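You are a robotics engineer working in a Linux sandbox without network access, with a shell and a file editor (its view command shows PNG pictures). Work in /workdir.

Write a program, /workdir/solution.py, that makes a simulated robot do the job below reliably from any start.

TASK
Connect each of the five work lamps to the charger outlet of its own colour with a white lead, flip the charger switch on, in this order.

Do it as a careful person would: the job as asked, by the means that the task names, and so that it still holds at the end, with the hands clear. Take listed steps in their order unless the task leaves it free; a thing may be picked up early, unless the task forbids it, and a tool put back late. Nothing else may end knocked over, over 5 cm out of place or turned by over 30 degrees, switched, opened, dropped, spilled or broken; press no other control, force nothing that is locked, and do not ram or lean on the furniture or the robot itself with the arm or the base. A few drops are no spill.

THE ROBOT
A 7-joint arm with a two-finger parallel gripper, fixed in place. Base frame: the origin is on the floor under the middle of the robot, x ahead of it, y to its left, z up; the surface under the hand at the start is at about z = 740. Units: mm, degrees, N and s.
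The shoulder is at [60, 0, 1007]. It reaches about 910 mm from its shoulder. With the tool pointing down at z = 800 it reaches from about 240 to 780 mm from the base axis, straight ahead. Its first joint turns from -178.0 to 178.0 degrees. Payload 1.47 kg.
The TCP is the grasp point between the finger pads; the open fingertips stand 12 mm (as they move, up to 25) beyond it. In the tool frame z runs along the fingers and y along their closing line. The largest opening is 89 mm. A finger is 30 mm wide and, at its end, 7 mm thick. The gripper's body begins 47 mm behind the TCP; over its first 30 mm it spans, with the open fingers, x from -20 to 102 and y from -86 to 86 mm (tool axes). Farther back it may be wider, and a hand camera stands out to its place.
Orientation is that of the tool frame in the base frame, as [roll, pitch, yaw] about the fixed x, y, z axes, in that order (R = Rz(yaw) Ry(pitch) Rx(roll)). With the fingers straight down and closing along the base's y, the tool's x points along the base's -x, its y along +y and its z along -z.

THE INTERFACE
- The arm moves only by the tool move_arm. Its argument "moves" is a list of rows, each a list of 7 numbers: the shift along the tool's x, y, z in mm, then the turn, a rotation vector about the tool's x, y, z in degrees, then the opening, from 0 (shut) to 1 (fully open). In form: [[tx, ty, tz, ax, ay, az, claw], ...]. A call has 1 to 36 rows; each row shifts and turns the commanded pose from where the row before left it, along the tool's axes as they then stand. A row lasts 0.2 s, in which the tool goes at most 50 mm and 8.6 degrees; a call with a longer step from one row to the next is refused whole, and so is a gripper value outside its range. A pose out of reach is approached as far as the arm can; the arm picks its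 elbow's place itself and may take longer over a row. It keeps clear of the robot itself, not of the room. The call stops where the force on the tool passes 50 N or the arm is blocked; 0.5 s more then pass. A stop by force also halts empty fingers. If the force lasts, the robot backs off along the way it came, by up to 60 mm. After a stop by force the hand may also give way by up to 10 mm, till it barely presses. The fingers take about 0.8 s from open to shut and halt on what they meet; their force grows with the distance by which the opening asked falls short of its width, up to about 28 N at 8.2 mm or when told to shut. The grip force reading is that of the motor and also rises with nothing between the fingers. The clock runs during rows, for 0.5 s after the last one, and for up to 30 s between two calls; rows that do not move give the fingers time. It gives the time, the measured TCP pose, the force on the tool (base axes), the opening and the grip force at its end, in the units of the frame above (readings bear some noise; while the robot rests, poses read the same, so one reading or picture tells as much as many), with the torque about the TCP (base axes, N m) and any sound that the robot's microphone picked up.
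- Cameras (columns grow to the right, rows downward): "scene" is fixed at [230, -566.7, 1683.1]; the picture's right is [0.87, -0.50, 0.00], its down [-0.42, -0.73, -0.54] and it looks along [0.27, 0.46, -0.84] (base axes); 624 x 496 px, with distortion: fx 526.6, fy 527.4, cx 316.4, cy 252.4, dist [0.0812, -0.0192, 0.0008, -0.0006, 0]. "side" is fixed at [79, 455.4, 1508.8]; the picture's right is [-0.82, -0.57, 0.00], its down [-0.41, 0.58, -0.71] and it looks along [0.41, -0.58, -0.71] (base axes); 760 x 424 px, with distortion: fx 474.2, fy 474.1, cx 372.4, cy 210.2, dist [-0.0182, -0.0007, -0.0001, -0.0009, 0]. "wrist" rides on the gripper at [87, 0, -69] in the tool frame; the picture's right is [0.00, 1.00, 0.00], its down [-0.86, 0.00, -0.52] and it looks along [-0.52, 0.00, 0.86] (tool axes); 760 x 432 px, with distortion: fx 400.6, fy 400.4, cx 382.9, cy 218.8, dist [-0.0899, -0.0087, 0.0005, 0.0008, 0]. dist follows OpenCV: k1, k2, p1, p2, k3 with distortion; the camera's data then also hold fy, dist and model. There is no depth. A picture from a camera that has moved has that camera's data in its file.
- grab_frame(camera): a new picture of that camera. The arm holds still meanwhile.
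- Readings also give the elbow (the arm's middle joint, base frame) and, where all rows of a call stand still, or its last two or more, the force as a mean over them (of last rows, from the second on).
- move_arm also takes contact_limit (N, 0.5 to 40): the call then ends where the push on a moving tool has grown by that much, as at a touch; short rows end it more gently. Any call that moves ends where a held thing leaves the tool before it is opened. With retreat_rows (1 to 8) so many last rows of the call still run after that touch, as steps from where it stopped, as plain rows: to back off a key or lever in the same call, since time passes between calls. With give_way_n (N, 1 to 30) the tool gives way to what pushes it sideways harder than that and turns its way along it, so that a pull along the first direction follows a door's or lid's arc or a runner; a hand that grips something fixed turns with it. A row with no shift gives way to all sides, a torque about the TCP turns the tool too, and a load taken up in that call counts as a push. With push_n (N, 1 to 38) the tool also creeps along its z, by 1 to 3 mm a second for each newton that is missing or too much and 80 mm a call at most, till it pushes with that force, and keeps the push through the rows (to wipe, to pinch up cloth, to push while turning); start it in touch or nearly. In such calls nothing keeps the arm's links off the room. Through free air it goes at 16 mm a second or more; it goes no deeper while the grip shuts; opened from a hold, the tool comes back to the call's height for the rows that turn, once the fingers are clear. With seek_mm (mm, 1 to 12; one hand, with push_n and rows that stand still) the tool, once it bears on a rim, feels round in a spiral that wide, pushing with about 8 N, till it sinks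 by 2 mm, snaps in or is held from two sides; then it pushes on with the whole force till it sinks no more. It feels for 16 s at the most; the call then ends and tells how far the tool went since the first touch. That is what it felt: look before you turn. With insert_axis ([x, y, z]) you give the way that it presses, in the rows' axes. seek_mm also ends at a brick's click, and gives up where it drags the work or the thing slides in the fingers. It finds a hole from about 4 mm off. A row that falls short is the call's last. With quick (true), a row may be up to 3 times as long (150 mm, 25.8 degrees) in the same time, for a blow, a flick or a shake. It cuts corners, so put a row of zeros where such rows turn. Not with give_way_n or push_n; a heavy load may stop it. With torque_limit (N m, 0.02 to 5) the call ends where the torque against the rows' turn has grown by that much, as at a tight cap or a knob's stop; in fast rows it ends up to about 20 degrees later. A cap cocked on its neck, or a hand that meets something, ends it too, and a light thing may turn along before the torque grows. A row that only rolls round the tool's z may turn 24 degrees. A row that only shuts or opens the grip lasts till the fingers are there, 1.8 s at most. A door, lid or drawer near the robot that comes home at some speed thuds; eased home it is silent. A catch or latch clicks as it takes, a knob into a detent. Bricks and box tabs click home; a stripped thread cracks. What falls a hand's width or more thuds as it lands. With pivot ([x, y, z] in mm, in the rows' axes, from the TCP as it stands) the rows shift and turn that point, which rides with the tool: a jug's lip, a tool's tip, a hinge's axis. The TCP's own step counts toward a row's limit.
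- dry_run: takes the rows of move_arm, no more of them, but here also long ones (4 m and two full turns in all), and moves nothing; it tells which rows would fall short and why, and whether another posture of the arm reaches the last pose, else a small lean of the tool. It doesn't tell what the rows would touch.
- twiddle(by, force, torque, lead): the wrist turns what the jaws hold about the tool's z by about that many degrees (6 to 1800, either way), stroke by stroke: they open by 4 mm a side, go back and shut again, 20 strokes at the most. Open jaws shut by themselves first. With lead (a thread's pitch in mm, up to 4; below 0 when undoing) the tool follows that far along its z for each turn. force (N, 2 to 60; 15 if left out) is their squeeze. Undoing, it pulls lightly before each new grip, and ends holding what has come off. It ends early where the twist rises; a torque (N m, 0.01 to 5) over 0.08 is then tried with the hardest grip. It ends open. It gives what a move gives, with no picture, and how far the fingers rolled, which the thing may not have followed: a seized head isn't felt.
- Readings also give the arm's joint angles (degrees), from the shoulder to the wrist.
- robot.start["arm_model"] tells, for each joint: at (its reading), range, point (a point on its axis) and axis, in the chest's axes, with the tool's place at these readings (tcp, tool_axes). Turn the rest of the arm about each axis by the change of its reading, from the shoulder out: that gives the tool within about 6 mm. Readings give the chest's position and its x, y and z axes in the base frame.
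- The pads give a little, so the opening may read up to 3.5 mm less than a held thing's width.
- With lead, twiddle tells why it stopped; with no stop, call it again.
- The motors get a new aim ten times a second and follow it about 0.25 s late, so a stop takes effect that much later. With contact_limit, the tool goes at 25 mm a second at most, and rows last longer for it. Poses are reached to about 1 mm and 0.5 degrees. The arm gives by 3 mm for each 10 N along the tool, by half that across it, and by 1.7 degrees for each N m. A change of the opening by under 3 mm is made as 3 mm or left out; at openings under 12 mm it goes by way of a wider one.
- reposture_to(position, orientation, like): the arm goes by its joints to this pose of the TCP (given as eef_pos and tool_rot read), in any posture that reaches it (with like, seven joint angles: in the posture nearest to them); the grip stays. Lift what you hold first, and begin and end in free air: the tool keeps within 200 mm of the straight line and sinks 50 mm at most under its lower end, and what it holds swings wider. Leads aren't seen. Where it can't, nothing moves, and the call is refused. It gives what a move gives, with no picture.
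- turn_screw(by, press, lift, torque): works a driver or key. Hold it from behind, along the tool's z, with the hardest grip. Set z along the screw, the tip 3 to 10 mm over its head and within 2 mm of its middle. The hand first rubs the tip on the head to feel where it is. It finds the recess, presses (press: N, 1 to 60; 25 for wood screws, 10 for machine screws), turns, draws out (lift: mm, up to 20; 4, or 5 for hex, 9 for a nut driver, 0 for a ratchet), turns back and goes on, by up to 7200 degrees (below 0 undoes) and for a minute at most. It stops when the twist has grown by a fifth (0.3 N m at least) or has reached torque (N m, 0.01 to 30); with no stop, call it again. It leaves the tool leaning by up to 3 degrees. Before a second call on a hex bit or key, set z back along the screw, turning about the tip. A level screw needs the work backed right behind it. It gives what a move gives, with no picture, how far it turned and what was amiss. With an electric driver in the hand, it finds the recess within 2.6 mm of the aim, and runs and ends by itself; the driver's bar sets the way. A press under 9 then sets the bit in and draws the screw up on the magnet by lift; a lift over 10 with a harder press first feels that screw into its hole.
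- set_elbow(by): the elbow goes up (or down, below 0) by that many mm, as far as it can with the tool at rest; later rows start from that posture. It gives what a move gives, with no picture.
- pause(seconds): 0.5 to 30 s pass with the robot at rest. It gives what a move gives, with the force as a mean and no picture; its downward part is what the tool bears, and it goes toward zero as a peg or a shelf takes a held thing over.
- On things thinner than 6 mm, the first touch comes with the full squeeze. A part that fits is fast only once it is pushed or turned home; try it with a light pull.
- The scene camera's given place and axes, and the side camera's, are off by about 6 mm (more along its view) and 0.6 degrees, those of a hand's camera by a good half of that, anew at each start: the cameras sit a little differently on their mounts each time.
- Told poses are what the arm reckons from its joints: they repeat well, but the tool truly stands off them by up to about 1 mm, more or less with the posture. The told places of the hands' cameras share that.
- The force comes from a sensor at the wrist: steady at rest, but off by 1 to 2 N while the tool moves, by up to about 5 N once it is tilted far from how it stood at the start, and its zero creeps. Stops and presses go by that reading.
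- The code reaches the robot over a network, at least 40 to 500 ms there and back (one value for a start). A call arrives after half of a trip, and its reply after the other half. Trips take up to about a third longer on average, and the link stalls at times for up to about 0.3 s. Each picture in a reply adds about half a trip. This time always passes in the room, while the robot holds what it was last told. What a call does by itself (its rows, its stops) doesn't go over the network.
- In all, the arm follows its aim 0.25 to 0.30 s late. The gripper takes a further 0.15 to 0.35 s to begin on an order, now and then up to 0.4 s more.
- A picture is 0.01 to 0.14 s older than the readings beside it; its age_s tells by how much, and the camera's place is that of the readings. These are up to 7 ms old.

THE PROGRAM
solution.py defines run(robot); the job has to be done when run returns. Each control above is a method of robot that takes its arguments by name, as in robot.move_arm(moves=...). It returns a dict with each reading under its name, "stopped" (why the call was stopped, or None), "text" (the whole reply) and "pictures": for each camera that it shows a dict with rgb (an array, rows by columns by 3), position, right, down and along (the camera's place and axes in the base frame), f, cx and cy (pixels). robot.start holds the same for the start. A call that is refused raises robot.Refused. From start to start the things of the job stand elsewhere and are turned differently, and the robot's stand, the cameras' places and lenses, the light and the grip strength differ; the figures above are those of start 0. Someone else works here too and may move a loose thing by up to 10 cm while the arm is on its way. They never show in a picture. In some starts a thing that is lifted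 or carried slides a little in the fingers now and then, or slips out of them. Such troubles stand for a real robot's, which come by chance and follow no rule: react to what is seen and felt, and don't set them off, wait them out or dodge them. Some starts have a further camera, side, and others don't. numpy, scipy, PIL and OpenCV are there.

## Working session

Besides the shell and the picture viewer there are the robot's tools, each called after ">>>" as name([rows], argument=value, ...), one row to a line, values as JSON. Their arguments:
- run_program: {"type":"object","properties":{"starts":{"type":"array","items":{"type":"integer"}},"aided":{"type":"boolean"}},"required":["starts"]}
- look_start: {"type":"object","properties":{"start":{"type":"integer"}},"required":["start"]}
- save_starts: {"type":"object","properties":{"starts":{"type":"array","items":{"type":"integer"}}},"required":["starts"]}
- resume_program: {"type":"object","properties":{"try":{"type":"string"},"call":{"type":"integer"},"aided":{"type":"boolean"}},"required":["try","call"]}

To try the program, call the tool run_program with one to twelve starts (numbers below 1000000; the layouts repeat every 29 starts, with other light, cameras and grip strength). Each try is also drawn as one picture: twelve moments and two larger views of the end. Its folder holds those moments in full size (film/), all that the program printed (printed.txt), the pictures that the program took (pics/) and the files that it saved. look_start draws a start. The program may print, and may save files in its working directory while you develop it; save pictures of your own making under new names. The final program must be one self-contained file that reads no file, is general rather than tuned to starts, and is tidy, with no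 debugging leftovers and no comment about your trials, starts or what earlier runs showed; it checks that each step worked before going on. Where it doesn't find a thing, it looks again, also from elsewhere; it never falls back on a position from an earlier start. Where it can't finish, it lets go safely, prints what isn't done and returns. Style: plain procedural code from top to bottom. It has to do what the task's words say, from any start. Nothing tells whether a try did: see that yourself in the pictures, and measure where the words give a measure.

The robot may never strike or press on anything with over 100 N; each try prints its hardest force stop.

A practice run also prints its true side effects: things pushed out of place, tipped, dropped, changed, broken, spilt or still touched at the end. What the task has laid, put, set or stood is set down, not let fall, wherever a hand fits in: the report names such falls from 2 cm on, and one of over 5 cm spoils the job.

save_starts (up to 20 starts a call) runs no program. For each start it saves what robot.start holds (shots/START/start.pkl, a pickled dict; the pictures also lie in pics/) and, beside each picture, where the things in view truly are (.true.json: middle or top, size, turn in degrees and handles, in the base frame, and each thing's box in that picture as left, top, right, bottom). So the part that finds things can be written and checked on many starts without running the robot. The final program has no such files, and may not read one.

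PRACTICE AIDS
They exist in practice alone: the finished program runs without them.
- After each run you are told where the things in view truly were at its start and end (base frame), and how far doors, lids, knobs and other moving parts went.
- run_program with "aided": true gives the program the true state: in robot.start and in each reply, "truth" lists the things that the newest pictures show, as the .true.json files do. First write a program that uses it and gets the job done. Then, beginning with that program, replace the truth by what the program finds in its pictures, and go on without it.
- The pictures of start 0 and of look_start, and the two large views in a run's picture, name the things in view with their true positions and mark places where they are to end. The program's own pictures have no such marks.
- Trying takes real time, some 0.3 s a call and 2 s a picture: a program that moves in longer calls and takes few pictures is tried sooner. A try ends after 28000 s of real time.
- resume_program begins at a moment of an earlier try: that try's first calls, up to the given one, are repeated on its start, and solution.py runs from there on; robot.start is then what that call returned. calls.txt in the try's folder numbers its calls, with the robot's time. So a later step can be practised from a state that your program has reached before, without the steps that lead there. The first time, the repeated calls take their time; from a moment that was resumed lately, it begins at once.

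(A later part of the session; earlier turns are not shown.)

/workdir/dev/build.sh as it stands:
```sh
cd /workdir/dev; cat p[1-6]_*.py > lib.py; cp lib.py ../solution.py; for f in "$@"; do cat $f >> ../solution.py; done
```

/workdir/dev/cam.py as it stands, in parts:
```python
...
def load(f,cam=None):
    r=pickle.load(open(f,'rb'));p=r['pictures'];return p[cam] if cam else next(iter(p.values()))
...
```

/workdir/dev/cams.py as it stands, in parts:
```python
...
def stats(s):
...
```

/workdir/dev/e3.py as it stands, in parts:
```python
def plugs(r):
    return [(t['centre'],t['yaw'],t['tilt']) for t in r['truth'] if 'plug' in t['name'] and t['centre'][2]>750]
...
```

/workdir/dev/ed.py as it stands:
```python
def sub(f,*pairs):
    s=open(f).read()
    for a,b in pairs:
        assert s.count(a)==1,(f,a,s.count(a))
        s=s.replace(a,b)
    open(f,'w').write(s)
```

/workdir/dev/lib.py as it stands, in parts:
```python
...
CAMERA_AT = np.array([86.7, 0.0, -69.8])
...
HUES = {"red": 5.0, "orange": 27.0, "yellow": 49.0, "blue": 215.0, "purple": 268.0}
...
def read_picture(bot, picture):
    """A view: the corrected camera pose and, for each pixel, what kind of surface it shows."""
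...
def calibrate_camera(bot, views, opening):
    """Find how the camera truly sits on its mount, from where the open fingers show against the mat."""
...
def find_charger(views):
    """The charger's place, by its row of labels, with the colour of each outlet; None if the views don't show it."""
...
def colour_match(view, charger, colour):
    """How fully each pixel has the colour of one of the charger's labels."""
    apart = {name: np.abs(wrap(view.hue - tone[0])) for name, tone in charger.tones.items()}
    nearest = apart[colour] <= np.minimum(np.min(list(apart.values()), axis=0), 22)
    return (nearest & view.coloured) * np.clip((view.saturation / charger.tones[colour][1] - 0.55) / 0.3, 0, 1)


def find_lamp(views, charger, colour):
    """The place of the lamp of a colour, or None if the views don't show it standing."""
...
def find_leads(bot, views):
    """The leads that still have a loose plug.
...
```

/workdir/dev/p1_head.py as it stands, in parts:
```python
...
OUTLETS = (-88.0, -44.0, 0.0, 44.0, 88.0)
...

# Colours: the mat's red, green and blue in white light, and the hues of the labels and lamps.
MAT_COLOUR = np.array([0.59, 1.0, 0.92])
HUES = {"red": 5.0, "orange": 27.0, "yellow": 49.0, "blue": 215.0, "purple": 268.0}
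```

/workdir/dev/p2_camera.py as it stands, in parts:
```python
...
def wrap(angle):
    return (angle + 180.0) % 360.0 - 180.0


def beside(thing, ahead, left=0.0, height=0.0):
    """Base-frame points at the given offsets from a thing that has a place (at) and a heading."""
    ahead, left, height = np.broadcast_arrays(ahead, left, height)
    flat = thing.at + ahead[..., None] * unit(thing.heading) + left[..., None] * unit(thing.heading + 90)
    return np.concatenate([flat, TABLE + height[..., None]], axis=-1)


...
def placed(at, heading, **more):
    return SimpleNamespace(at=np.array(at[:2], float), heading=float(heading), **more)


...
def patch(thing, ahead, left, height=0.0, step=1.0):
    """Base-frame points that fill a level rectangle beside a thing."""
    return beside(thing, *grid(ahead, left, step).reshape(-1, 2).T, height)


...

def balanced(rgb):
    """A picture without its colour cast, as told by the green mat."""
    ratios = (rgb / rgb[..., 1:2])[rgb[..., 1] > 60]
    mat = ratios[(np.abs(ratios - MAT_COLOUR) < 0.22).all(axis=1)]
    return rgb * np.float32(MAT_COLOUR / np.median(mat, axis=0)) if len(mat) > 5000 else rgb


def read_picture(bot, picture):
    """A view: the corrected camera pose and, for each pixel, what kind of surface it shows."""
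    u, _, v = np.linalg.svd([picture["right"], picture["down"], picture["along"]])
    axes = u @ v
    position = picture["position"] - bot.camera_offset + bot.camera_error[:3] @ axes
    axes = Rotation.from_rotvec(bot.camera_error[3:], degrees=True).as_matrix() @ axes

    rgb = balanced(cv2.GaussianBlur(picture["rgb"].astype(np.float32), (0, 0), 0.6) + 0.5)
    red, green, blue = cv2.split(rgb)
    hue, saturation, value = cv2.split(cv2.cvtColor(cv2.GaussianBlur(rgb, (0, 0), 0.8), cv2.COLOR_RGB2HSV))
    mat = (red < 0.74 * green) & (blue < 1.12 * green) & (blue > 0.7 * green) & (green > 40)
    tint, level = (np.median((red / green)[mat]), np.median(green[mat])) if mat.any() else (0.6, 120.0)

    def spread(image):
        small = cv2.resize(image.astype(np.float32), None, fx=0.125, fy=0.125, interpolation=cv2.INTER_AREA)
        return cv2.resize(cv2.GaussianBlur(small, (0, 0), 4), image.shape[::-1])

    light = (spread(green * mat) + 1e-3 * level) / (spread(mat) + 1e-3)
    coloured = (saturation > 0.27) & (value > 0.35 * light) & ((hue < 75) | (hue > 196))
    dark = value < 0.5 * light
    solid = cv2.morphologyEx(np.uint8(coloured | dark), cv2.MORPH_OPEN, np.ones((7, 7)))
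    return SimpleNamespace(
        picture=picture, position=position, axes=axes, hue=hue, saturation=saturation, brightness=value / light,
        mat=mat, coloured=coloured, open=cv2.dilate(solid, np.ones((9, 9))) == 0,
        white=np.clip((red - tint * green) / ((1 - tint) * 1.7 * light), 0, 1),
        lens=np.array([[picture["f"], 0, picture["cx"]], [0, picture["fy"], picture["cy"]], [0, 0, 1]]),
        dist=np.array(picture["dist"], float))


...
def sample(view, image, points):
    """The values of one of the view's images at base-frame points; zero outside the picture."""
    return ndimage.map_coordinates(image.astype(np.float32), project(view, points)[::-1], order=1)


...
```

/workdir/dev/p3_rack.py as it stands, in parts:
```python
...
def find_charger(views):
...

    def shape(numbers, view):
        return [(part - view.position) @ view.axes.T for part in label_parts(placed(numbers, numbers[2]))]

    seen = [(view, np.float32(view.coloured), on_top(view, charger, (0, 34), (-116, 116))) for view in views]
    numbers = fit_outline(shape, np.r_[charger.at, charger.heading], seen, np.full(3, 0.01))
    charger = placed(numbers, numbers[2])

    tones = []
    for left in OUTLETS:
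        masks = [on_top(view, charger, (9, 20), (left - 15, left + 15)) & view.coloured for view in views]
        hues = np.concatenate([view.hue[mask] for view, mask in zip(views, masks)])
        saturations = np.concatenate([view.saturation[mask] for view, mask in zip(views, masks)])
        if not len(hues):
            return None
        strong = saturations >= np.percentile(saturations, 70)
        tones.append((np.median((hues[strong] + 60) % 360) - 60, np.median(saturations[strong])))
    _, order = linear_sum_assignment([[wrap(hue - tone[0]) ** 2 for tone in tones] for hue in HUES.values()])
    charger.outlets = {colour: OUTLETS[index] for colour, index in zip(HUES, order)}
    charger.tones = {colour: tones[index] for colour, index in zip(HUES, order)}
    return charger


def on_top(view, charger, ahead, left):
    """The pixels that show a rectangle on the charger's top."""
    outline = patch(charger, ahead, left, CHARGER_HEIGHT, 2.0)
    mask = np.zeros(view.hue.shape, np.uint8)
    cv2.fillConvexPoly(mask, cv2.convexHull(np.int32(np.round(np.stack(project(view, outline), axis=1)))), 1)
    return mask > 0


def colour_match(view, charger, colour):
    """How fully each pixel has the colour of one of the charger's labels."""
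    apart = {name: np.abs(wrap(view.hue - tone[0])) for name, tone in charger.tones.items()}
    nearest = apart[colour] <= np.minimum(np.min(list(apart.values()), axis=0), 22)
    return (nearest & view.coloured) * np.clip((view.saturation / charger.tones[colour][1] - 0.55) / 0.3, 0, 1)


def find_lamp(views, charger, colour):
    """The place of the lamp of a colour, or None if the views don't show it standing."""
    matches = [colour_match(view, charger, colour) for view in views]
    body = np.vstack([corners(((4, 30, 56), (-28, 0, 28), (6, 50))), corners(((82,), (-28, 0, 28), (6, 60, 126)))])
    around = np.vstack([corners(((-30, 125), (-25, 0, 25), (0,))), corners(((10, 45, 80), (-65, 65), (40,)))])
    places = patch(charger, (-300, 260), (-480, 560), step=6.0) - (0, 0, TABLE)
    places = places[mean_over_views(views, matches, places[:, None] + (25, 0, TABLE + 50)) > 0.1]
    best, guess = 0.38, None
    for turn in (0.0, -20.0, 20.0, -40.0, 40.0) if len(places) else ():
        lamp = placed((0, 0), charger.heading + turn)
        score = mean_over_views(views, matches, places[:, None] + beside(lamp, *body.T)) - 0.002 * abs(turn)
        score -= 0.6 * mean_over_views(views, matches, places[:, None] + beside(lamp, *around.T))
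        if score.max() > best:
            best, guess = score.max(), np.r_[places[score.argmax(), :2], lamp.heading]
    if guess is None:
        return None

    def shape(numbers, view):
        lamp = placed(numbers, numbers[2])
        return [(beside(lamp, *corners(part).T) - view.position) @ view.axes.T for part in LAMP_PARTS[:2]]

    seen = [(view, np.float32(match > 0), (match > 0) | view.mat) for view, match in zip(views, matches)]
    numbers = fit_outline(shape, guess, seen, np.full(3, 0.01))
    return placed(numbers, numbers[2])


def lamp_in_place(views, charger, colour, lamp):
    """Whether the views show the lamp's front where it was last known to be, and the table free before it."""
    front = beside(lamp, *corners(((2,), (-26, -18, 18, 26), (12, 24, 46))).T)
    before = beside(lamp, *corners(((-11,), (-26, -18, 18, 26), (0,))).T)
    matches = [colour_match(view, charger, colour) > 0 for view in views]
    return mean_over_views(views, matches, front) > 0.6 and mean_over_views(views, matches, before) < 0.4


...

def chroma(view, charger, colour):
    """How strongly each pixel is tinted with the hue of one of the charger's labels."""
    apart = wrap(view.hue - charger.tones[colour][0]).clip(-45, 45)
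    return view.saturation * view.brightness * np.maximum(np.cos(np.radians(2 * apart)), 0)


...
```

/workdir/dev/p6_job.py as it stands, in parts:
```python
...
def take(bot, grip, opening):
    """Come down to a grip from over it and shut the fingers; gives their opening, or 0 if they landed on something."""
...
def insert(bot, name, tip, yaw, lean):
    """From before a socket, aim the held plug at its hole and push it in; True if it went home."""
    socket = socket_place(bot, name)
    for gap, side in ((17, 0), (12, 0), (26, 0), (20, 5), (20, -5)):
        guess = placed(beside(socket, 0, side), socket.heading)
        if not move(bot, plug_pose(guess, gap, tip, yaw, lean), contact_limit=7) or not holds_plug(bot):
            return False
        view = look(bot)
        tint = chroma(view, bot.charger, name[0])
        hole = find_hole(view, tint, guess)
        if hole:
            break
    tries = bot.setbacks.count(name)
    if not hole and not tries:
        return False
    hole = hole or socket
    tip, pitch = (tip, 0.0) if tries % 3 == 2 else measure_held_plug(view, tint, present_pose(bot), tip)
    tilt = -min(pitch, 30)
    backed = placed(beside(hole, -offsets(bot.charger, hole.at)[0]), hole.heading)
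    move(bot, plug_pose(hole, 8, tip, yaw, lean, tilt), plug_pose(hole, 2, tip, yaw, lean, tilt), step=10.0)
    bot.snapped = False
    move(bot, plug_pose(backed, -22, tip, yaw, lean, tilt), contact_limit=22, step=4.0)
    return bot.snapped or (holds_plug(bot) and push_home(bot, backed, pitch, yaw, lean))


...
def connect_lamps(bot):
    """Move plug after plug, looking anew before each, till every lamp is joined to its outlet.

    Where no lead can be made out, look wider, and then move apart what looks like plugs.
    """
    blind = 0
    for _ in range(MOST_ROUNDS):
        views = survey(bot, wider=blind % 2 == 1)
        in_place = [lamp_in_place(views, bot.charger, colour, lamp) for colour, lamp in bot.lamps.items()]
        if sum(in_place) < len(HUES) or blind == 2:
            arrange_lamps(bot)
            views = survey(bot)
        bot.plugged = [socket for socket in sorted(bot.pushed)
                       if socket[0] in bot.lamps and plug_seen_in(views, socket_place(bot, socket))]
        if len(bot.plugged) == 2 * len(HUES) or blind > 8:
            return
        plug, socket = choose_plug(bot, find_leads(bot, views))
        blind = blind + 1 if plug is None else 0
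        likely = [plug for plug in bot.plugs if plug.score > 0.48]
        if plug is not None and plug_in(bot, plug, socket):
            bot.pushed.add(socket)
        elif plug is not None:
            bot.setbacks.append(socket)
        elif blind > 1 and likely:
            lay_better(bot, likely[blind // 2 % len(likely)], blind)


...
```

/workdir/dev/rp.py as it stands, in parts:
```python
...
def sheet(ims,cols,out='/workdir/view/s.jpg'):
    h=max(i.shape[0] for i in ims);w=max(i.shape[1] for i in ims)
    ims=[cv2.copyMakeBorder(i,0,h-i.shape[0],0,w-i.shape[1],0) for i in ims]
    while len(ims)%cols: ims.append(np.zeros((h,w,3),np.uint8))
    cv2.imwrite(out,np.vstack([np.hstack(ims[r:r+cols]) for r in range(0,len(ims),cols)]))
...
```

```bash
cd /workdir/dev && cat > cams2.py <<'EOF'
from cams import *
S=[]
for s in sorted(int(d) for d in os.listdir('/workdir/shots') if os.path.exists(f'/workdir/shots/{d}/start.pkl')):
    d=stats(s); S.append(d)
def show(t,L):
    print(t)
    for d in L: print('%7d L%-2d'%(d['s'],d['s']%29),d['mat'].astype(int),'r/g %.2f b/g %.2f'%(d['mat'][0]/d['mat'][1],d['mat'][2]/d['mat'][1]),d['white'].astype(int),'wv%.2f n%.1f'%(d['wv'],d['noise']),d['n'])
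print(len(S))
show('low wv',sorted([d for d in S if d['n']>20],key=lambda d:d['wv'])[:8])
show('dark',sorted(S,key=lambda d:d['mat'][1])[:4])
show('bright',sorted(S,key=lambda d:-d['mat'][1])[:5])
show('warm',sorted(S,key=lambda d:-d['mat'][0]/d['mat'][2])[:5])
show('cool',sorted(S,key=lambda d:d['mat'][0]/d['mat'][2])[:5])
show('noisy',sorted(S,key=lambda d:-d['noise'])[:4])
EOF
python3 cams2.py; ls /workdir/runs | tail -20; ls /workdir/shots/798855 /workdir/shots/798855/pics
```

```text
131
low wv
 798855 L21 [ 96 138 112] r/g 0.70 b/g 0.81 [253 243 219] wv0.81 n2.5 1561
     18 L18 [100 163 147] r/g 0.61 b/g 0.90 [253 253 248] wv0.90 n1.4 804
   1052 L8  [ 97 166 153] r/g 0.58 b/g 0.92 [254 254 253] wv0.93 n1.9 1180
   1014 L28 [ 89 152 139] r/g 0.59 b/g 0.91 [254 254 253] wv0.97 n1.2 901
   1017 L2  [ 85 137 122] r/g 0.62 b/g 0.89 [254 254 239] wv0.99 n1.0 1611
   1058 L14 [ 83 143 130] r/g 0.58 b/g 0.91 [253 253 251] wv0.99 n1.7 1735
   1039 L24 [ 87 148 132] r/g 0.59 b/g 0.89 [254 254 254] wv1.00 n1.1 2089
      0 L0  [ 66 113 102] r/g 0.58 b/g 0.90 [218 216 209] wv1.00 n1.4 1976
dark
      8 L8  [49 88 80] r/g 0.56 b/g 0.91 [165 163 160] wv1.00 n2.2 1057
   1019 L4  [ 56 100  90] r/g 0.56 b/g 0.90 [201 201 194] wv1.00 n1.4 1028
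   1029 L14 [ 59 104  92] r/g 0.57 b/g 0.88 [210 210 204] wv1.00 n1.5 1432
   1081 L8  [ 62 107  95] r/g 0.58 b/g 0.89 [221 217 208] wv1.00 n1.0 1301
bright
   1052 L8  [ 97 166 153] r/g 0.58 b/g 0.92 [254 254 253] wv0.93 n1.9 1180
     18 L18 [100 163 147] r/g 0.61 b/g 0.90 [253 253 248] wv0.90 n1.4 804
   1034 L19 [ 88 153 137] r/g 0.58 b/g 0.90 [244 254 254] wv1.00 n1.2 1833
   1014 L28 [ 89 152 139] r/g 0.59 b/g 0.91 [254 254 253] wv0.97 n1.2 901
   1038 L23 [ 83 152 146] r/g 0.55 b/g 0.96 [203 249 254] wv1.00 n1.4 2668
warm
 798855 L21 [ 96 138 112] r/g 0.70 b/g 0.81 [253 243 219] wv0.81 n2.5 1561
    140 L24 [ 75 115  94] r/g 0.65 b/g 0.82 [252 231 205] wv1.00 n1.4 1574
   1004 L18 [ 75 121 105] r/g 0.62 b/g 0.87 [237 221 208] wv1.00 n2.6 1538
   1062 L18 [ 78 127 111] r/g 0.61 b/g 0.87 [246 240 225] wv1.00 n2.2 727
   1017 L2  [ 85 137 122] r/g 0.62 b/g 0.89 [254 254 239] wv0.99 n1.0 1611
cool
     35 L6  [ 60 121 117] r/g 0.50 b/g 0.97 [219 244 253] wv1.00 n1.2 1758
   1065 L21 [ 66 126 122] r/g 0.52 b/g 0.97 [206 223 238] wv1.00 n1.6 1642
      9 L9  [ 77 144 139] r/g 0.53 b/g 0.97 [253 254 254] wv1.00 n1.4 1467
   1011 L25 [ 60 116 108] r/g 0.52 b/g 0.93 [213 227 222] wv1.00 n0.9 1555
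   1069 L25 [ 69 129 124] r/g 0.53 b/g 0.96 [236 248 249] wv1.00 n1.3 1098
noisy
   1004 L18 [ 75 121 105] r/g 0.62 b/g 0.87 [237 221 208] wv1.00 n2.6 1538
   1046 L2  [ 72 126 113] r/g 0.57 b/g 0.90 [225 223 221] wv1.00 n2.6 1600
     19 L19 [ 84 146 138] r/g 0.58 b/g 0.95 [253 253 253] wv1.00 n2.6 1371
     13 L13 [ 75 131 120] r/g 0.57 b/g 0.92 [217 216 209] wv1.00 n2.6 1004
026_start157
026_start158
026_start161
026_start163
026_start164
026_start169
026_start170
026_start171
027_start243022
027_start27857
027_start340986
027_start503977
027_start592209
027_start619889
027_start656395
027_start703377
027_start705167
027_start755919
027_start798855
027_start799946
/workdir/shots/798855:
pics
start.pkl

/workdir/shots/798855/pics:
000_scene.json
000_scene.png
000_scene.true.json
000_side.json
000_side.png
000_side.true.json
000_wrist.json
000_wrist.png
000_wrist.true.json
```

```bash
cd /workdir/dev && mkdir -p old7 && cp p[1-6]_*.py old7/ && cp lib.py old7/lib7.py && cat ed.py && cat reg.py | head -60; ls /workdir/runs/009_start0; ls /workdir/runs | head -40 | tr '\n' ' '; ls /workdir/runs/027_start798855 | head -30 | tr '\n' ' '
```

```text
def sub(f,*pairs):
    s=open(f).read()
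    for a,b in pairs:
        assert s.count(a)==1,(f,a,s.count(a))
        s=s.replace(a,b)
    open(f,'w').write(s)
# offline regression: the tidied sources against lib6 on recorded pictures
from rp import *
import lib, lib6, copy
def both(f,*a):
    return [getattr(m,f)(*copy.deepcopy(a)) for m in (lib6,lib)]
for r in ('026_start163','026_start170'):
    r='/workdir/runs/'+r; pf=sorted(picfiles(r))
    b=getbot(r,pf[4]); vs=[getview(r,k,b) for k in pf[:3]]
    print('charger',[(c.at,round(c.heading,2)) for c in both('find_charger',vs)])
    vs=[getview(r,k,b) for k in pf[3:6]]
    print('lamp',[(c.at,round(c.heading,2)) for c in both('find_lamp',vs,b.charger,'red')])
    es=[]
    for m in (lib6,lib):
        bb=getbot(r,pf[0]); m.calibrate_camera(bb,[getview(r,k,bb) for k in pf[:3]],88.8); es.append(bb.camera_error)
    print('cal',es)
    for n in calls(r,'find_leads')[:9:2]:
        ks=[k for k in pf if k<=n][-6:]; b=getbot(r,[k for k in pf if k>n][0]); vs=[getview(r,k,b) for k in ks]; out=[]
        for m in (lib6,lib):
            bb=copy.deepcopy(b); L=m.find_leads(bb,vs); p,s=m.choose_plug(bb,L); m.look_over=lambda bot,p: bb.plan
            h,tr=m.find_hold(bb,p,bb.plan,p.at)
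            out.append((p.at,s,h and h.at,h and m.free_places(bb,p,h,tr)[0],m.hand_is_clear(bb,[m.plug_grip(p,p.heading+180)],22)))
        print(n,*out,sep='\n   ')
    n=calls(r,'find_hole')[0]; b=getbot(r,n); v=getview(r,n,b); nm=tuple(re.search(r'insert \[\[(\w+) (\w+)',open(r+'/log.txt').read()).groups())
    print('hole',[m.find_hole(v,m.chroma(v,b.charger,nm[0]),socket_place(b,nm)).at for m in (lib6,lib)])
    b=getbot(r,pf[-1]); v=getview(r,pf[-1],b)
    for m in (lib6,lib): m.look_down=lambda *a: [v]
    print('switch',both('switch_is_on',b))
calls.txt
film.png
k0.pkl
k1.pkl
k2.pkl
k3.pkl
printed.txt
r0.pkl
r1.pkl
r2.pkl
solution.py
v0.pkl
v1.pkl
v2.pkl
v3.pkl
003_start0 004_start0 005_start0 006_start0 007_start19 008_start19 009_start0 009_start1 009_start13 009_start18 009_start19 009_start23 009_start25 009_start26 009_start3 009_start4 009_start5 009_start6 010_start0 011_start0 012_start11 012_start19 012_start23 012_start26 012_start6 013_start1 013_start11 013_start15 013_start23 013_start3 013_start4 014_start1 014_start11 014_start13 014_start15 014_start21 014_start26 014_start3 014_start6 015_start0 bot_002.pkl bot_004.pkl bot_006.pkl bot_008.pkl bot_010.pkl bot_012.pkl bot_014.pkl bot_016.pkl bot_018.pkl bot_020.pkl bot_022.pkl bot_024.pkl bot_026.pkl bot_029.pkl bot_036.pkl bot_043.pkl bot_045.pkl bot_047.pkl bot_049.pkl bot_051.pkl bot_053.pkl bot_055.pkl bot_058.pkl bot_065.pkl bot_072.pkl bot_074.pkl bot_076.pkl bot_078.pkl bot_080.pkl bot_082.pkl 
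```

```bash
cd /workdir/dev && python3 - <<'EOF'
from ed import sub
sub('p2_camera.py',
('''def balanced(rgb):
    """A picture without its colour cast, as told by the green mat."""
    ratios = (rgb / rgb[..., 1:2])[rgb[..., 1] > 60]
    mat = ratios[(np.abs(ratios - MAT_COLOUR) < 0.22).all(axis=1)]
    return rgb * np.float32(MAT_COLOUR / np.median(mat, axis=0)) if len(mat) > 5000 else rgb
''','''def balanced(raw):
    """A picture without its colour cast, as told by the green mat; an overexposed channel counts as the brightest."""
    rgb = raw.astype(np.float32) + 0.5
    ratios = (rgb / rgb[..., 1:2])[rgb[..., 1] > 60]
    mat = ratios[(np.abs(ratios - MAT_COLOUR) < 0.22).all(axis=1)]
    if len(mat) > 5000:
        rgb *= MAT_COLOUR / np.median(mat, axis=0)
    return np.where(raw > 246, rgb.max(axis=2, keepdims=True), rgb)
'''),
('''    rgb = balanced(cv2.GaussianBlur(picture["rgb"].astype(np.float32), (0, 0), 0.6) + 0.5)
''','''    rgb = cv2.GaussianBlur(balanced(picture["rgb"]), (0, 0), 0.6)
'''),
('''((1 - tint) * 1.7 * light), 0, 1),''','''((1 - tint) * np.minimum(1.7 * light, 255)), 0, 1),'''))
EOF
bash build.sh dbg.py && python3 cams2.py | head -10; python3 - <<'EOF'
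import pickle
d=pickle.load(open('/workdir/runs/009_start0/v0.pkl','rb')); print(type(d), d.keys() if isinstance(d,dict) else len(d))
for k,v in d.items(): print(k, type(v), list(v.keys()) if isinstance(v,dict) else '')
EOF
```

```text
131
low wv
      0 L0  [ 66 113 102] r/g 0.58 b/g 0.90 [218 216 209] wv1.00 n1.4 1980
      1 L1  [ 70 125 114] r/g 0.56 b/g 0.91 [244 248 245] wv1.00 n0.8 1786
      2 L2  [ 70 121 110] r/g 0.58 b/g 0.91 [252 247 241] wv1.00 n2.2 1233
      3 L3  [ 84 145 135] r/g 0.58 b/g 0.93 [254 254 253] wv1.00 n1.7 1414
      4 L4  [ 71 128 117] r/g 0.55 b/g 0.91 [241 245 239] wv1.00 n1.2 1150
      5 L5  [ 68 118 106] r/g 0.58 b/g 0.90 [245 244 234] wv1.00 n1.9 1615
      6 L6  [ 81 140 129] r/g 0.58 b/g 0.92 [254 254 253] wv1.00 n1.2 1275
      7 L7  [ 62 114 105] r/g 0.54 b/g 0.92 [233 241 238] wv1.00 n1.9 1059
<class 'dict'> dict_keys(['stopped', 'text', 'taken', 'truth', 'pictures', 'state'])
stopped <class 'NoneType'> 
text <class 'str'> 
taken <class 'str'> 
truth <class 'list'> 
pictures <class 'dict'> ['wrist']
state <class 'dict'> ['stopped', 'text', 't', 'eef_pos', 'tool_rot', 'force', 'ft_torque', 'width', 'gripper_force', 'joint angles', 'elbow', "joints allow a turn about the tool's z of", 'chest position', 'chest axes']
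```

```bash
cd /workdir/dev && cat > stress.py <<'EOF'
from rp import *
import lib, copy, importlib.util, time
sp=importlib.util.spec_from_file_location('lib7','/workdir/dev/old7/lib7.py'); lib7=importlib.util.module_from_spec(sp); sp.loader.exec_module(lib7)
rng=np.random.default_rng(0)
def load(s,n): return pickle.load(open(f'/workdir/runs/009_start{s}/{n}.pkl','rb'))
def alter(p,mat0,mat,noise,blur):
    q=dict(p); x=p['rgb'].astype(np.float32)*(np.array(mat)/mat0)
    if blur: x=cv2.GaussianBlur(x,(0,0),blur)
    x=np.clip(x,0,255)+rng.normal(0,noise,x.shape); q['rgb']=np.uint8(np.clip(np.round(x),0,255)); return q
CASES={'same':None,'798855':((96,138,112),2.3,0),'hotwarm':((115,160,125),2.5,.6),'hot':((110,188,172),2.5,.6),'hotcool':((76,160,162),2.5,.6),'dark':((42,75,68),2.8,.6),'darkwarm':((58,82,64),2.8,.6)}
for s in map(int,sys.argv[1:]):
    R=[load(s,f'r{i}') for i in range(3)]; V=[load(s,f'v{i}') for i in range(4)]
    st=R[0]['state']; ax=Rotation.from_euler('xyz',st['tool_rot'],degrees=True).as_matrix()
    off=R[0]['pictures']['wrist']['position']-np.array(st['eef_pos'])-ax@CAMERA_AT
    B=SimpleNamespace(camera_offset=off,camera_error=np.zeros(6))
    v=read_picture(B,V[1]['pictures']['wrist']); mat0=np.median(v.picture['rgb'][v.mat],axis=0)
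    print('start',s,mat0)
    for name,c in CASES.items():
        f=(lambda p:p) if c is None else (lambda p:alter(p,mat0,*c))
        r=[f(d['pictures']['wrist']) for d in R]; vv=[f(d['pictures']['wrist']) for d in V]
        for m in ((lib,) if name not in('798855','same') else (lib7,lib)):
            b=SimpleNamespace(camera_offset=off,camera_error=np.zeros(6),plugged=[],leads=[])
            m.calibrate_camera(b,[m.read_picture(b,p) for p in r],88.8)
            rv=[m.read_picture(b,p) for p in r]; b.charger=m.find_charger(rv)
            if b.charger is None: print('  ',name,m.__name__,'NO CHARGER'); continue
            L={c:m.find_lamp(rv,b.charger,c) for c in HUES}
            leads=m.find_leads(b,[m.read_picture(b,p) for p in vv])
            print('  %-8s %-4s'%(name,m.__name__),'cal',np.round(b.camera_error,1),'ch %.1f %.1f'%tuple(b.charger.at),''.join(c[0] for c in sorted(HUES,key=b.charger.outlets.get)),' '.join('%.0f'%l.at[1] if l else '-' for l in L.values()),'leads',len(leads),'sc %.2f %.2f'%(np.median([p.score for p in b.plugs[:10]]),b.plugs[min(9,len(b.plugs)-1)].score),'chk %.0f'%sum(np.linalg.norm(l.plugs[0].at-l.plugs[1].at) for l in leads),flush=True)
EOF
(timeout 550 python3 stress.py 0 13 > /tmp/s1.txt &  timeout 550 python3 stress.py 25 4 > /tmp/s2.txt; wait); cat /tmp/s1.txt /tmp/s2.txt
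```

```text
start 0 [ 79. 133. 120.]
  same     lib7 cal [-1.1 -3.6  0.7  0.   0.  -0.1] ch 674.6 -115.2 orpyb 70 -379 228 150 -299 leads 5 sc 0.95 0.72 chk 219
  same     lib  cal [-1.1 -3.6  0.7  0.   0.  -0.1] ch 674.6 -115.2 orpyb 70 -379 228 150 -299 leads 5 sc 0.95 0.72 chk 219
  798855   lib7 cal [-1.1 -3.6  0.7  0.   0.  -0.1] ch 674.7 -115.4 orpyb 70 -380 229 150 -299 leads 5 sc 0.78 0.67 chk 219
  798855   lib  cal [-1.1 -3.6  0.7  0.   0.  -0.1] ch 674.6 -115.3 orpyb 70 -380 229 150 -299 leads 5 sc 0.95 0.72 chk 219
  hotwarm  lib  cal [-1.1 -3.7  0.7  0.   0.  -0.1] ch 674.6 -115.4 orpyb 70 -380 229 150 -299 leads 5 sc 0.96 0.72 chk 219
  hot      lib  cal [-1.1 -3.7  0.7  0.   0.  -0.1] ch 674.6 -115.4 orpyb 70 -380 - 150 -299 leads 5 sc 0.96 0.71 chk 219
  hotcool  lib  cal [-1.1 -3.7  0.7  0.   0.  -0.1] ch 674.6 -115.3 orpyb 70 -380 228 150 -299 leads 5 sc 0.95 0.72 chk 220
  dark     lib  cal [-1.1 -3.7  0.7  0.   0.  -0.1] ch 674.7 -115.2 orpyb 70 -379 228 150 -299 leads 5 sc 0.95 0.72 chk 219
  darkwarm lib  cal [-1.1 -3.7  0.7  0.   0.  -0.1] ch 674.7 -115.2 orpyb 70 -379 228 150 -299 leads 5 sc 0.95 0.72 chk 220
start 13 [ 78. 132. 122.]
  same     lib7 cal [-1.4 -3.9  2.9  0.   0.   0.5] ch 675.3 -163.1 orpyb 22 -426 181 101 -347 leads 5 sc 0.95 0.94 chk 222
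  same     lib  cal [-1.4 -3.9  2.9  0.   0.   0.5] ch 675.3 -163.1 orpyb 22 -426 181 101 -347 leads 5 sc 0.95 0.94 chk 222
  798855   lib7 cal [-1.4 -3.9  2.9  0.   0.   0.5] ch 675.3 -163.1 orpyb 22 -426 - 101 -347 leads 4 sc 0.90 0.77 chk 177
  798855   lib  cal [-1.4 -3.9  2.9  0.   0.   0.5] ch 675.3 -163.0 orpyb 22 -426 181 101 -347 leads 5 sc 0.96 0.95 chk 222
  hotwarm  lib  cal [-1.4 -3.9  2.9  0.   0.   0.5] ch 675.2 -163.0 orpyb 22 -661 - 101 - leads 5 sc 0.96 0.95 chk 222
  hot      lib  cal [-1.4 -3.9  2.9  0.   0.   0.5] ch 675.2 -163.2 orpyb 22 -662 - 101 -347 leads 5 sc 0.96 0.96 chk 221
  hotcool  lib  cal [-1.4 -3.9  2.9  0.   0.   0.5] ch 675.4 -163.1 orpyb 22 -426 181 101 -347 leads 5 sc 0.95 0.95 chk 222
  dark     lib  cal [-1.4 -3.9  2.9  0.   0.   0.5] ch 675.4 -163.1 orpyb 22 -426 181 101 -347 leads 5 sc 0.95 0.94 chk 222
  darkwarm lib  cal [-1.4 -3.9  2.9  0.   0.   0.5] ch 675.4 -163.1 orpyb 22 -426 181 101 -347 leads 5 sc 0.95 0.94 chk 222
start 25 [ 84. 142. 130.]
  same     lib7 cal [-1.   1.4  6.6  0.   0.   0.4] ch 674.5 -116.9 orpyb 68 -382 228 149 -301 leads 5 sc 0.96 0.82 chk 219
  same     lib  cal [-1.   1.4  6.6  0.   0.   0.4] ch 674.5 -116.9 orpyb 68 -382 228 149 -301 leads 5 sc 0.96 0.82 chk 219
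  798855   lib7 cal [-1.   1.4  6.6  0.   0.   0.4] ch 674.5 -117.0 orpyb 68 -382 228 149 -301 leads 5 sc 0.82 0.69 chk 220
  798855   lib  cal [-1.   1.4  6.6  0.   0.   0.4] ch 674.5 -117.0 orpyb 68 -382 228 149 -301 leads 5 sc 0.96 0.81 chk 220
  hotwarm  lib  cal [-1.   1.4  6.6  0.   0.   0.4] ch 674.5 -117.2 orpyb 68 -383 228 149 -301 leads 5 sc 0.96 0.81 chk 221
  hot      lib  cal [-1.   1.4  6.6  0.   0.   0.4] ch 674.4 -117.4 orpyb 68 -382 228 149 -301 leads 5 sc 0.96 0.79 chk 220
  hotcool  lib  cal [-1.   1.4  6.6  0.   0.   0.4] ch 674.5 -117.2 orpyb 68 -382 228 149 -301 leads 5 sc 0.96 0.82 chk 220
  dark     lib  cal [-1.   1.4  6.6  0.   0.   0.4] ch 674.6 -116.9 orpyb 69 -382 228 149 -301 leads 5 sc 0.95 0.82 chk 219
  darkwarm lib  cal [-1.   1.4  6.6  0.   0.   0.4] ch 674.5 -116.9 orpyb 68 -382 228 149 -301 leads 5 sc 0.95 0.82 chk 220
start 4 [ 77. 135. 124.]
  same     lib7 cal [ 0.4  2.3  1.  -0.   0.   0. ] ch 674.4 -14.9 orpyb 170 -279 328 252 -200 leads 5 sc 0.95 0.95 chk 217
  same     lib  cal [ 0.4  2.3  1.  -0.   0.   0. ] ch 674.4 -14.9 orpyb 170 -279 328 252 -200 leads 5 sc 0.95 0.95 chk 217
  798855   lib7 cal [ 0.4  2.3  1.  -0.   0.   0. ] ch 674.3 -15.0 orpyb 170 -279 329 252 -200 leads 4 sc 0.71 0.58 chk 172
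  798855   lib  cal [ 0.4  2.3  1.  -0.   0.   0. ] ch 674.3 -15.0 orpyb 170 -279 328 252 -200 leads 5 sc 0.96 0.95 chk 216
  hotwarm  lib  cal [ 0.4  2.3  1.  -0.   0.   0.1] ch 674.4 -15.1 orpyb 169 -279 329 252 -200 leads 5 sc 0.96 0.96 chk 216
  hot      lib  cal [ 0.4  2.3  1.  -0.   0.   0. ] ch 674.4 -15.1 orpyb 170 -279 328 252 -200 leads 5 sc 0.97 0.97 chk 216
  hotcool  lib  cal [ 0.4  2.3  1.  -0.   0.   0. ] ch 674.3 -15.0 orpyb 170 -279 328 252 -200 leads 5 sc 0.96 0.95 chk 217
  dark     lib  cal [ 0.4  2.3  1.  -0.   0.   0. ] ch 674.4 -15.0 orpyb 170 -279 328 251 -200 leads 5 sc 0.95 0.95 chk 217
  darkwarm lib  cal [ 0.4  2.3  1.  -0.   0.   0.1] ch 674.4 -14.9 orpyb 169 -279 329 252 -200 leads 5 sc 0.95 0.95 chk 217
```

```bash
cd /workdir/dev && cat > stress2.py <<'EOF'
import sys
a=sys.argv[1:]; sys.argv=sys.argv[:1]
from stress import *
s=int(a[0]); R=[load(s,f'r{i}') for i in range(3)]; V=load(s,'v1')
st=R[0]['state']; ax=Rotation.from_euler('xyz',st['tool_rot'],degrees=True).as_matrix()
off=R[0]['pictures']['wrist']['position']-np.array(st['eef_pos'])-ax@CAMERA_AT
B=SimpleNamespace(camera_offset=off,camera_error=np.zeros(6))
v=read_picture(B,V['pictures']['wrist']); mat0=np.median(v.picture['rgb'][v.mat],axis=0)
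ims=[]
for name in a[1:]:
    c=CASES[name]; f=(lambda p:p) if c is None else (lambda p:alter(p,mat0,*c))
    r=[f(d['pictures']['wrist']) for d in R]; b=SimpleNamespace(camera_offset=off,camera_error=np.zeros(6))
    calibrate_camera(b,[read_picture(b,p) for p in r],88.8); rv=[read_picture(b,p) for p in r]; ch=find_charger(rv)
    print(name,{k:(round(float(h)),round(float(t),2)) for k,(h,t) in ch.tones.items()})
    for col,left in dict(red=185,orange=-265,yellow=345,blue=265,purple=-185).items():
        lamp=placed(beside(ch,0,left),0); pts=patch(lamp,(10,50),(-20,20),53,4); vw=min(rv,key=lambda v:abs(v.position[1]-lamp.at[1]))
        print('    ',col,'hue %.0f sat %.2f match %.2f'%tuple(np.median(sample(vw,i,pts)) for i in ((vw.hue+60)%360-60,vw.saturation,colour_match(vw,ch,col))),[int(np.median(sample(vw,vw.picture['rgb'][...,k],pts))) for k in range(3)])
    ims+=[lab(cv2.resize(p['rgb'][:,:,::-1],None,fx=.6,fy=.6),name) for p in r]
sheet(ims,3)
EOF
python3 stress2.py 13 same 798855 hotwarm hot
```

```text
same {'red': (6, 0.68), 'orange': (27, 0.68), 'yellow': (47, 0.84), 'blue': (216, 0.63), 'purple': (272, 0.42)}
     red hue 4 sat 0.55 match 0.87 [230, 113, 103]
     orange hue 23 sat 0.73 match 1.00 [189, 106, 51]
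     yellow hue 47 sat 0.66 match 0.78 [254, 215, 85]
     blue hue 218 sat 0.53 match 0.93 [104, 145, 217]
     purple hue 276 sat 0.41 match 1.00 [111, 81, 136]
798855 {'red': (6, 0.66), 'orange': (33, 0.64), 'yellow': (50, 0.83), 'blue': (216, 0.64), 'purple': (272, 0.42)}
     red hue 5 sat 0.50 match 0.67 [254, 118, 94]
     orange hue 23 sat 0.74 match 1.00 [233, 110, 46]
     yellow hue 60 sat 0.60 match 0.59 [254, 224, 78]
     blue hue 218 sat 0.53 match 0.93 [128, 151, 199]
     purple hue 276 sat 0.41 match 1.00 [138, 85, 124]
hotwarm {'red': (8, 0.6), 'orange': (44, 0.57), 'yellow': (60, 0.8), 'blue': (216, 0.63), 'purple': (-60, 0.42)}
     red hue 8 sat 0.40 match 0.38 [254, 137, 105]
     orange hue 26 sat 0.71 match 0.72 [254, 128, 51]
     yellow hue 60 sat 0.59 match 0.60 [254, 253, 87]
     blue hue 218 sat 0.52 match 0.93 [155, 175, 222]
     purple hue 276 sat 0.41 match 0.00 [166, 98, 140]
hot {'red': (7, 0.62), 'orange': (41, 0.58), 'yellow': (60, 0.8), 'blue': (212, 0.61), 'purple': (271, 0.41)}
     red hue 7 sat 0.42 match 0.45 [254, 161, 146]
     orange hue 25 sat 0.72 match 1.00 [254, 150, 71]
     yellow hue 60 sat 0.52 match 0.31 [254, 254, 121]
     blue hue 208 sat 0.42 match 0.46 [147, 206, 254]
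     purple hue 275 sat 0.41 match 1.00 [159, 115, 194]
```

View /workdir/view/s.jpg

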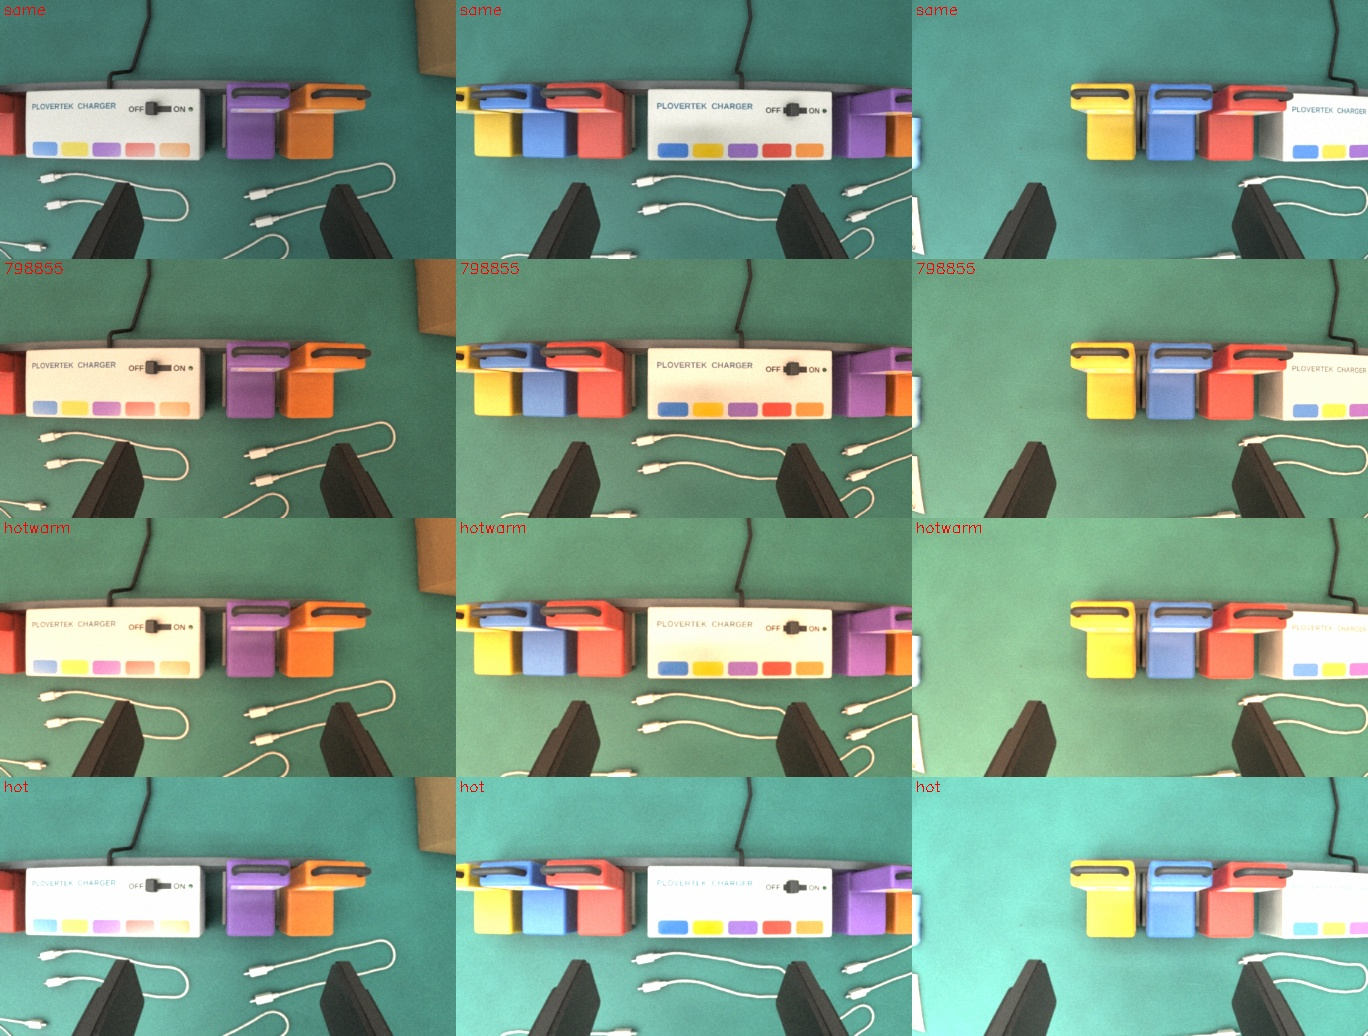

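```bash
cd /workdir/dev && grep -n "tones" p*.py dbg.py && python3 - <<'EOF'
from ed import sub
sub('p3_rack.py',
('''    tones = []
    for left in OUTLETS:
        masks = [on_top(view, charger, (9, 20), (left - 15, left + 15)) & view.coloured for view in views]
        hues = np.concatenate([view.hue[mask] for view, mask in zip(views, masks)])
        saturations = np.concatenate([view.saturation[mask] for view, mask in zip(views, masks)])
        if not len(hues):
            return None
        strong = saturations >= np.percentile(saturations, 70)
        tones.append((np.median((hues[strong] + 60) % 360) - 60, np.median(saturations[strong])))
    _, order = linear_sum_assignment([[wrap(hue - tone[0]) ** 2 for tone in tones] for hue in HUES.values()])
    charger.outlets = {colour: OUTLETS[index] for colour, index in zip(HUES, order)}
    charger.tones = {colour: tones[index] for colour, index in zip(HUES, order)}
    return charger
''','''    misfits = []
    for left in OUTLETS:
        hues = np.concatenate([view.hue[on_top(view, charger, (9, 20), (left - 15, left + 15)) & view.coloured]
                               for view in views])
        if not len(hues):
            return None
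        misfits.append([np.median(wrap(hues - hue)) ** 2 for hue in HUES.values()])
    charger.outlets = dict(zip(HUES, np.take(OUTLETS, linear_sum_assignment(np.transpose(misfits))[1])))
    return charger
'''),
('''def colour_match(view, charger, colour):
    """How fully each pixel has the colour of one of the charger's labels."""
    apart = {name: np.abs(wrap(view.hue - tone[0])) for name, tone in charger.tones.items()}
    nearest = apart[colour] <= np.minimum(np.min(list(apart.values()), axis=0), 22)
    return (nearest & view.coloured) * np.clip((view.saturation / charger.tones[colour][1] - 0.55) / 0.3, 0, 1)
''','''def colour_match(view, colour):
    """How fully each pixel has one of the lamps' colours; overexposed ones may be paler."""
    apart = {name: np.abs(wrap(view.hue - hue)) for name, hue in HUES.items()}
    nearest = apart[colour] <= np.minimum(np.min(list(apart.values()), axis=0), 22)
    fullness = view.saturation / SATURATIONS[colour] + 0.2 * (view.picture["rgb"].max(axis=2) > OVEREXPOSED)
    return (nearest & view.coloured) * np.clip((fullness - 0.55) / 0.3, 0, 1)
'''),
('''    matches = [colour_match(view, charger, colour) for view in views]
''','''    matches = [colour_match(view, colour) for view in views]
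'''),
('''def lamp_in_place(views, charger, colour, lamp):''','''def lamp_in_place(views, colour, lamp):'''),
('''[colour_match(view, charger, colour) > 0 for view in views]''','''[colour_match(view, colour) > 0 for view in views]'''),
('''def chroma(view, charger, colour):
    """How strongly each pixel is tinted with the hue of one of the charger's labels."""
    apart = wrap(view.hue - charger.tones[colour][0]).clip(-45, 45)
''','''def chroma(view, colour):
    """How strongly each pixel is tinted with one of the lamps' colours."""
    apart = wrap(view.hue - HUES[colour]).clip(-45, 45)
'''))
sub('p6_job.py',('chroma(view, bot.charger, name[0])','chroma(view, name[0])'),('lamp_in_place(views, bot.charger, colour, lamp)','lamp_in_place(views, colour, lamp)'))
sub('p2_camera.py',('raw > 246','raw > OVEREXPOSED'))
sub('p1_head.py',('''# Colours: the mat's red, green and blue in white light, and the hues of the labels and lamps.
MAT_COLOUR = np.array([0.59, 1.0, 0.92])
HUES = {"red": 5.0, "orange": 27.0, "yellow": 49.0, "blue": 215.0, "purple": 268.0}
''','''# Colours in white light: the mat's red, green and blue, and the hues and saturations of the labels and lamps.
MAT_COLOUR = np.array([0.59, 1.0, 0.92])
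HUES = {"red": 5.0, "orange": 27.0, "yellow": 49.0, "blue": 216.0, "purple": 272.0}
SATURATIONS = {"red": 0.66, "orange": 0.68, "yellow": 0.82, "blue": 0.62, "purple": 0.42}
OVEREXPOSED = 246
'''))
EOF
bash build.sh dbg.py
python3 - <<'EOF'
import pickle,glob,numpy as np,os,sys
sys.path.insert(0,'/workdir/dev')
T=[]
for r in sorted(glob.glob('/workdir/runs/02[267]_*')):
    fs=sorted(glob.glob(r+'/bot_*.pkl'))
    if len(fs)<8: continue
    b=pickle.load(open(fs[7],'rb'))
    if b['charger'] is None: continue
    T.append([v for c in ('red','orange','yellow','blue','purple') for v in b['charger'].tones[c]])
T=np.array(T); np.set_printoptions(precision=2,suppress=True,linewidth=150)
print(len(T)); print(T.min(0)); print(np.median(T,0)); print(T.max(0))
EOF
```

```text
p3_rack.py:48:    tones = []
p3_rack.py:56:        tones.append((np.median((hues[strong] + 60) % 360) - 60, np.median(saturations[strong])))
p3_rack.py:57:    _, order = linear_sum_assignment([[wrap(hue - tone[0]) ** 2 for tone in tones] for hue in HUES.values()])
p3_rack.py:59:    charger.tones = {colour: tones[index] for colour, index in zip(HUES, order)}
p3_rack.py:73:    apart = {name: np.abs(wrap(view.hue - tone[0])) for name, tone in charger.tones.items()}
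p3_rack.py:75:    return (nearest & view.coloured) * np.clip((view.saturation / charger.tones[colour][1] - 0.55) / 0.3, 0, 1)
p3_rack.py:130:    apart = wrap(view.hue - charger.tones[colour][0]).clip(-45, 45)
36
[  4.72   0.62  24.9    0.62  43.56   0.61 212.33   0.46 -58.42   0.37]
[  5.67   0.68  26.52   0.72  46.63   0.8  215.44   0.57 272.29   0.43]
[  7.21   0.74  34.5    0.79  60.77   0.85 217.04   0.65 283.15   0.46]
```

```bash
cd /workdir/dev && python3 - <<'EOF'
from ed import sub
sub('p1_head.py',('{"red": 0.66, "orange": 0.68, "yellow": 0.82, "blue": 0.62, "purple": 0.42}','{"red": 0.68, "orange": 0.72, "yellow": 0.8, "blue": 0.58, "purple": 0.43}'),('"blue": 216.0','"blue": 215.0'))
EOF
bash build.sh dbg.py
cat > stress3.py <<'EOF'
import sys
a=sys.argv[1:]; sys.argv=sys.argv[:1]
from stress import *
for s in map(int,a):
    R=[load(s,f'r{i}') for i in range(3)]; V=load(s,'v1')
    st=R[0]['state']; ax=Rotation.from_euler('xyz',st['tool_rot'],degrees=True).as_matrix()
    off=R[0]['pictures']['wrist']['position']-np.array(st['eef_pos'])-ax@CAMERA_AT
    B=SimpleNamespace(camera_offset=off,camera_error=np.zeros(6))
    v=read_picture(B,V['pictures']['wrist']); mat0=np.median(v.picture['rgb'][v.mat],axis=0)
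    base=None; line='%2d'%s
    for name,c,m in [('same',None,lib7)]+[(n,c,lib) for n,c in CASES.items()]:
        f=(lambda p:p) if c is None else (lambda p:alter(p,mat0,*c))
        r=[f(d['pictures']['wrist']) for d in R]; b=SimpleNamespace(camera_offset=off,camera_error=np.zeros(6))
        m.calibrate_camera(b,[m.read_picture(b,p) for p in r],88.8); rv=[m.read_picture(b,p) for p in r]; ch=m.find_charger(rv)
        if ch is None: line+=f' {name}:NOCH'; continue
        L={c:m.find_lamp(rv,ch,c) for c in HUES}
        if base is None: base=(ch,L); line+=' base[%s]'%''.join(c[0] for c in L if L[c]); continue
        bad=''.join(c[0]+('-' if L[c] is None else '+' if base[1][c] is None else '!') for c in L if (L[c] is None)!=(base[1][c] is None) or (L[c] and np.linalg.norm(L[c].at-base[1][c].at)>4))
        d=max(np.linalg.norm(L[c].at-base[1][c].at) for c in L if L[c] and base[1][c])
        line+=' %s:%.1f/%.1f%s%s'%(name,np.linalg.norm(ch.at-base[0].at),d,bad,'' if ch.outlets==base[0].outlets else 'ORDER')
    print(line,flush=True)
EOF
export OMP_NUM_THREADS=1 OPENBLAS_NUM_THREADS=1
(timeout 570 python3 stress3.py 13 0 1 3 4 5 > /tmp/s1.txt &  timeout 570 python3 stress3.py 6 18 19 23 25 26 > /tmp/s2.txt; wait); cat /tmp/s1.txt /tmp/s2.txt
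```

```text
13 base[roybp] same:0.0/0.2 798855:0.1/0.2 hotwarm:0.2/0.2 hot:0.2/1.0 hotcool:0.1/0.1 dark:0.0/0.3 darkwarm:0.0/0.3
 0 base[roybp] same:0.0/0.3 798855:0.2/0.2 hotwarm:0.2/0.3 hot:0.2/0.3 hotcool:0.2/0.2 dark:0.1/0.2 darkwarm:0.1/0.2
 1 base[roybp] same:0.0/0.1 798855:0.0/0.1 hotwarm:0.2/0.2 hot:0.2/0.3 hotcool:0.1/0.1 dark:0.0/0.1 darkwarm:0.0/0.2
 3 base[roybp] same:0.0/0.5 798855:0.0/0.3 hotwarm:0.2/0.2 hot:0.3/0.2 hotcool:0.2/0.8 dark:0.0/0.6 darkwarm:0.0/0.7
 4 base[roybp] same:0.0/0.8 798855:0.1/0.1 hotwarm:0.1/0.2 hot:0.2/0.5 hotcool:0.1/0.5 dark:0.1/0.5 darkwarm:0.0/0.4
 5 base[roybp] same:0.0/0.1 798855:0.1/0.1 hotwarm:0.1/0.3o- hot:0.1/0.3 hotcool:0.1/0.2 dark:0.0/0.4 darkwarm:0.0/0.2
 6 base[roybp] same:0.0/0.1 798855:0.0/0.2 hotwarm:0.1/0.3 hot:0.3/0.3 hotcool:0.1/0.1 dark:0.0/0.5 darkwarm:0.0/0.4
18 base[roybp] same:0.0/0.1 798855:0.0/0.1 hotwarm:0.1/0.0 hot:0.1/0.1 hotcool:0.1/0.1 dark:0.0/0.1 darkwarm:0.1/0.1
19 base[roybp] same:0.0/0.1 798855:0.0/0.1 hotwarm:0.1/0.2 hot:0.3/0.1 hotcool:0.1/0.1 dark:0.0/0.6 darkwarm:0.0/0.3
23 base[roybp] same:0.0/0.0 798855:0.1/0.1 hotwarm:0.0/0.3 hot:0.0/0.2 hotcool:0.0/0.2 dark:0.0/0.4 darkwarm:0.0/0.4
25 base[roybp] same:0.0/0.1 798855:0.1/0.2 hotwarm:0.2/0.2 hot:0.5/0.3 hotcool:0.2/0.1 dark:0.1/0.2 darkwarm:0.1/0.2
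26 base[roybp] same:0.0/0.2 798855:0.1/0.3 hotwarm:0.3/0.4 hot:0.4/1.3 hotcool:0.3/0.5 dark:0.0/0.3 darkwarm:0.0/0.3
```

```bash
cd /workdir; df -h /workdir | tail -1; python3 -m pyflakes dev/lib.py 2>&1 | head; awk 'length>120' dev/lib.py
```

```text
/dev/vda        252G  2.8G   79G   4% /
python3.13: No module named pyflakes
```

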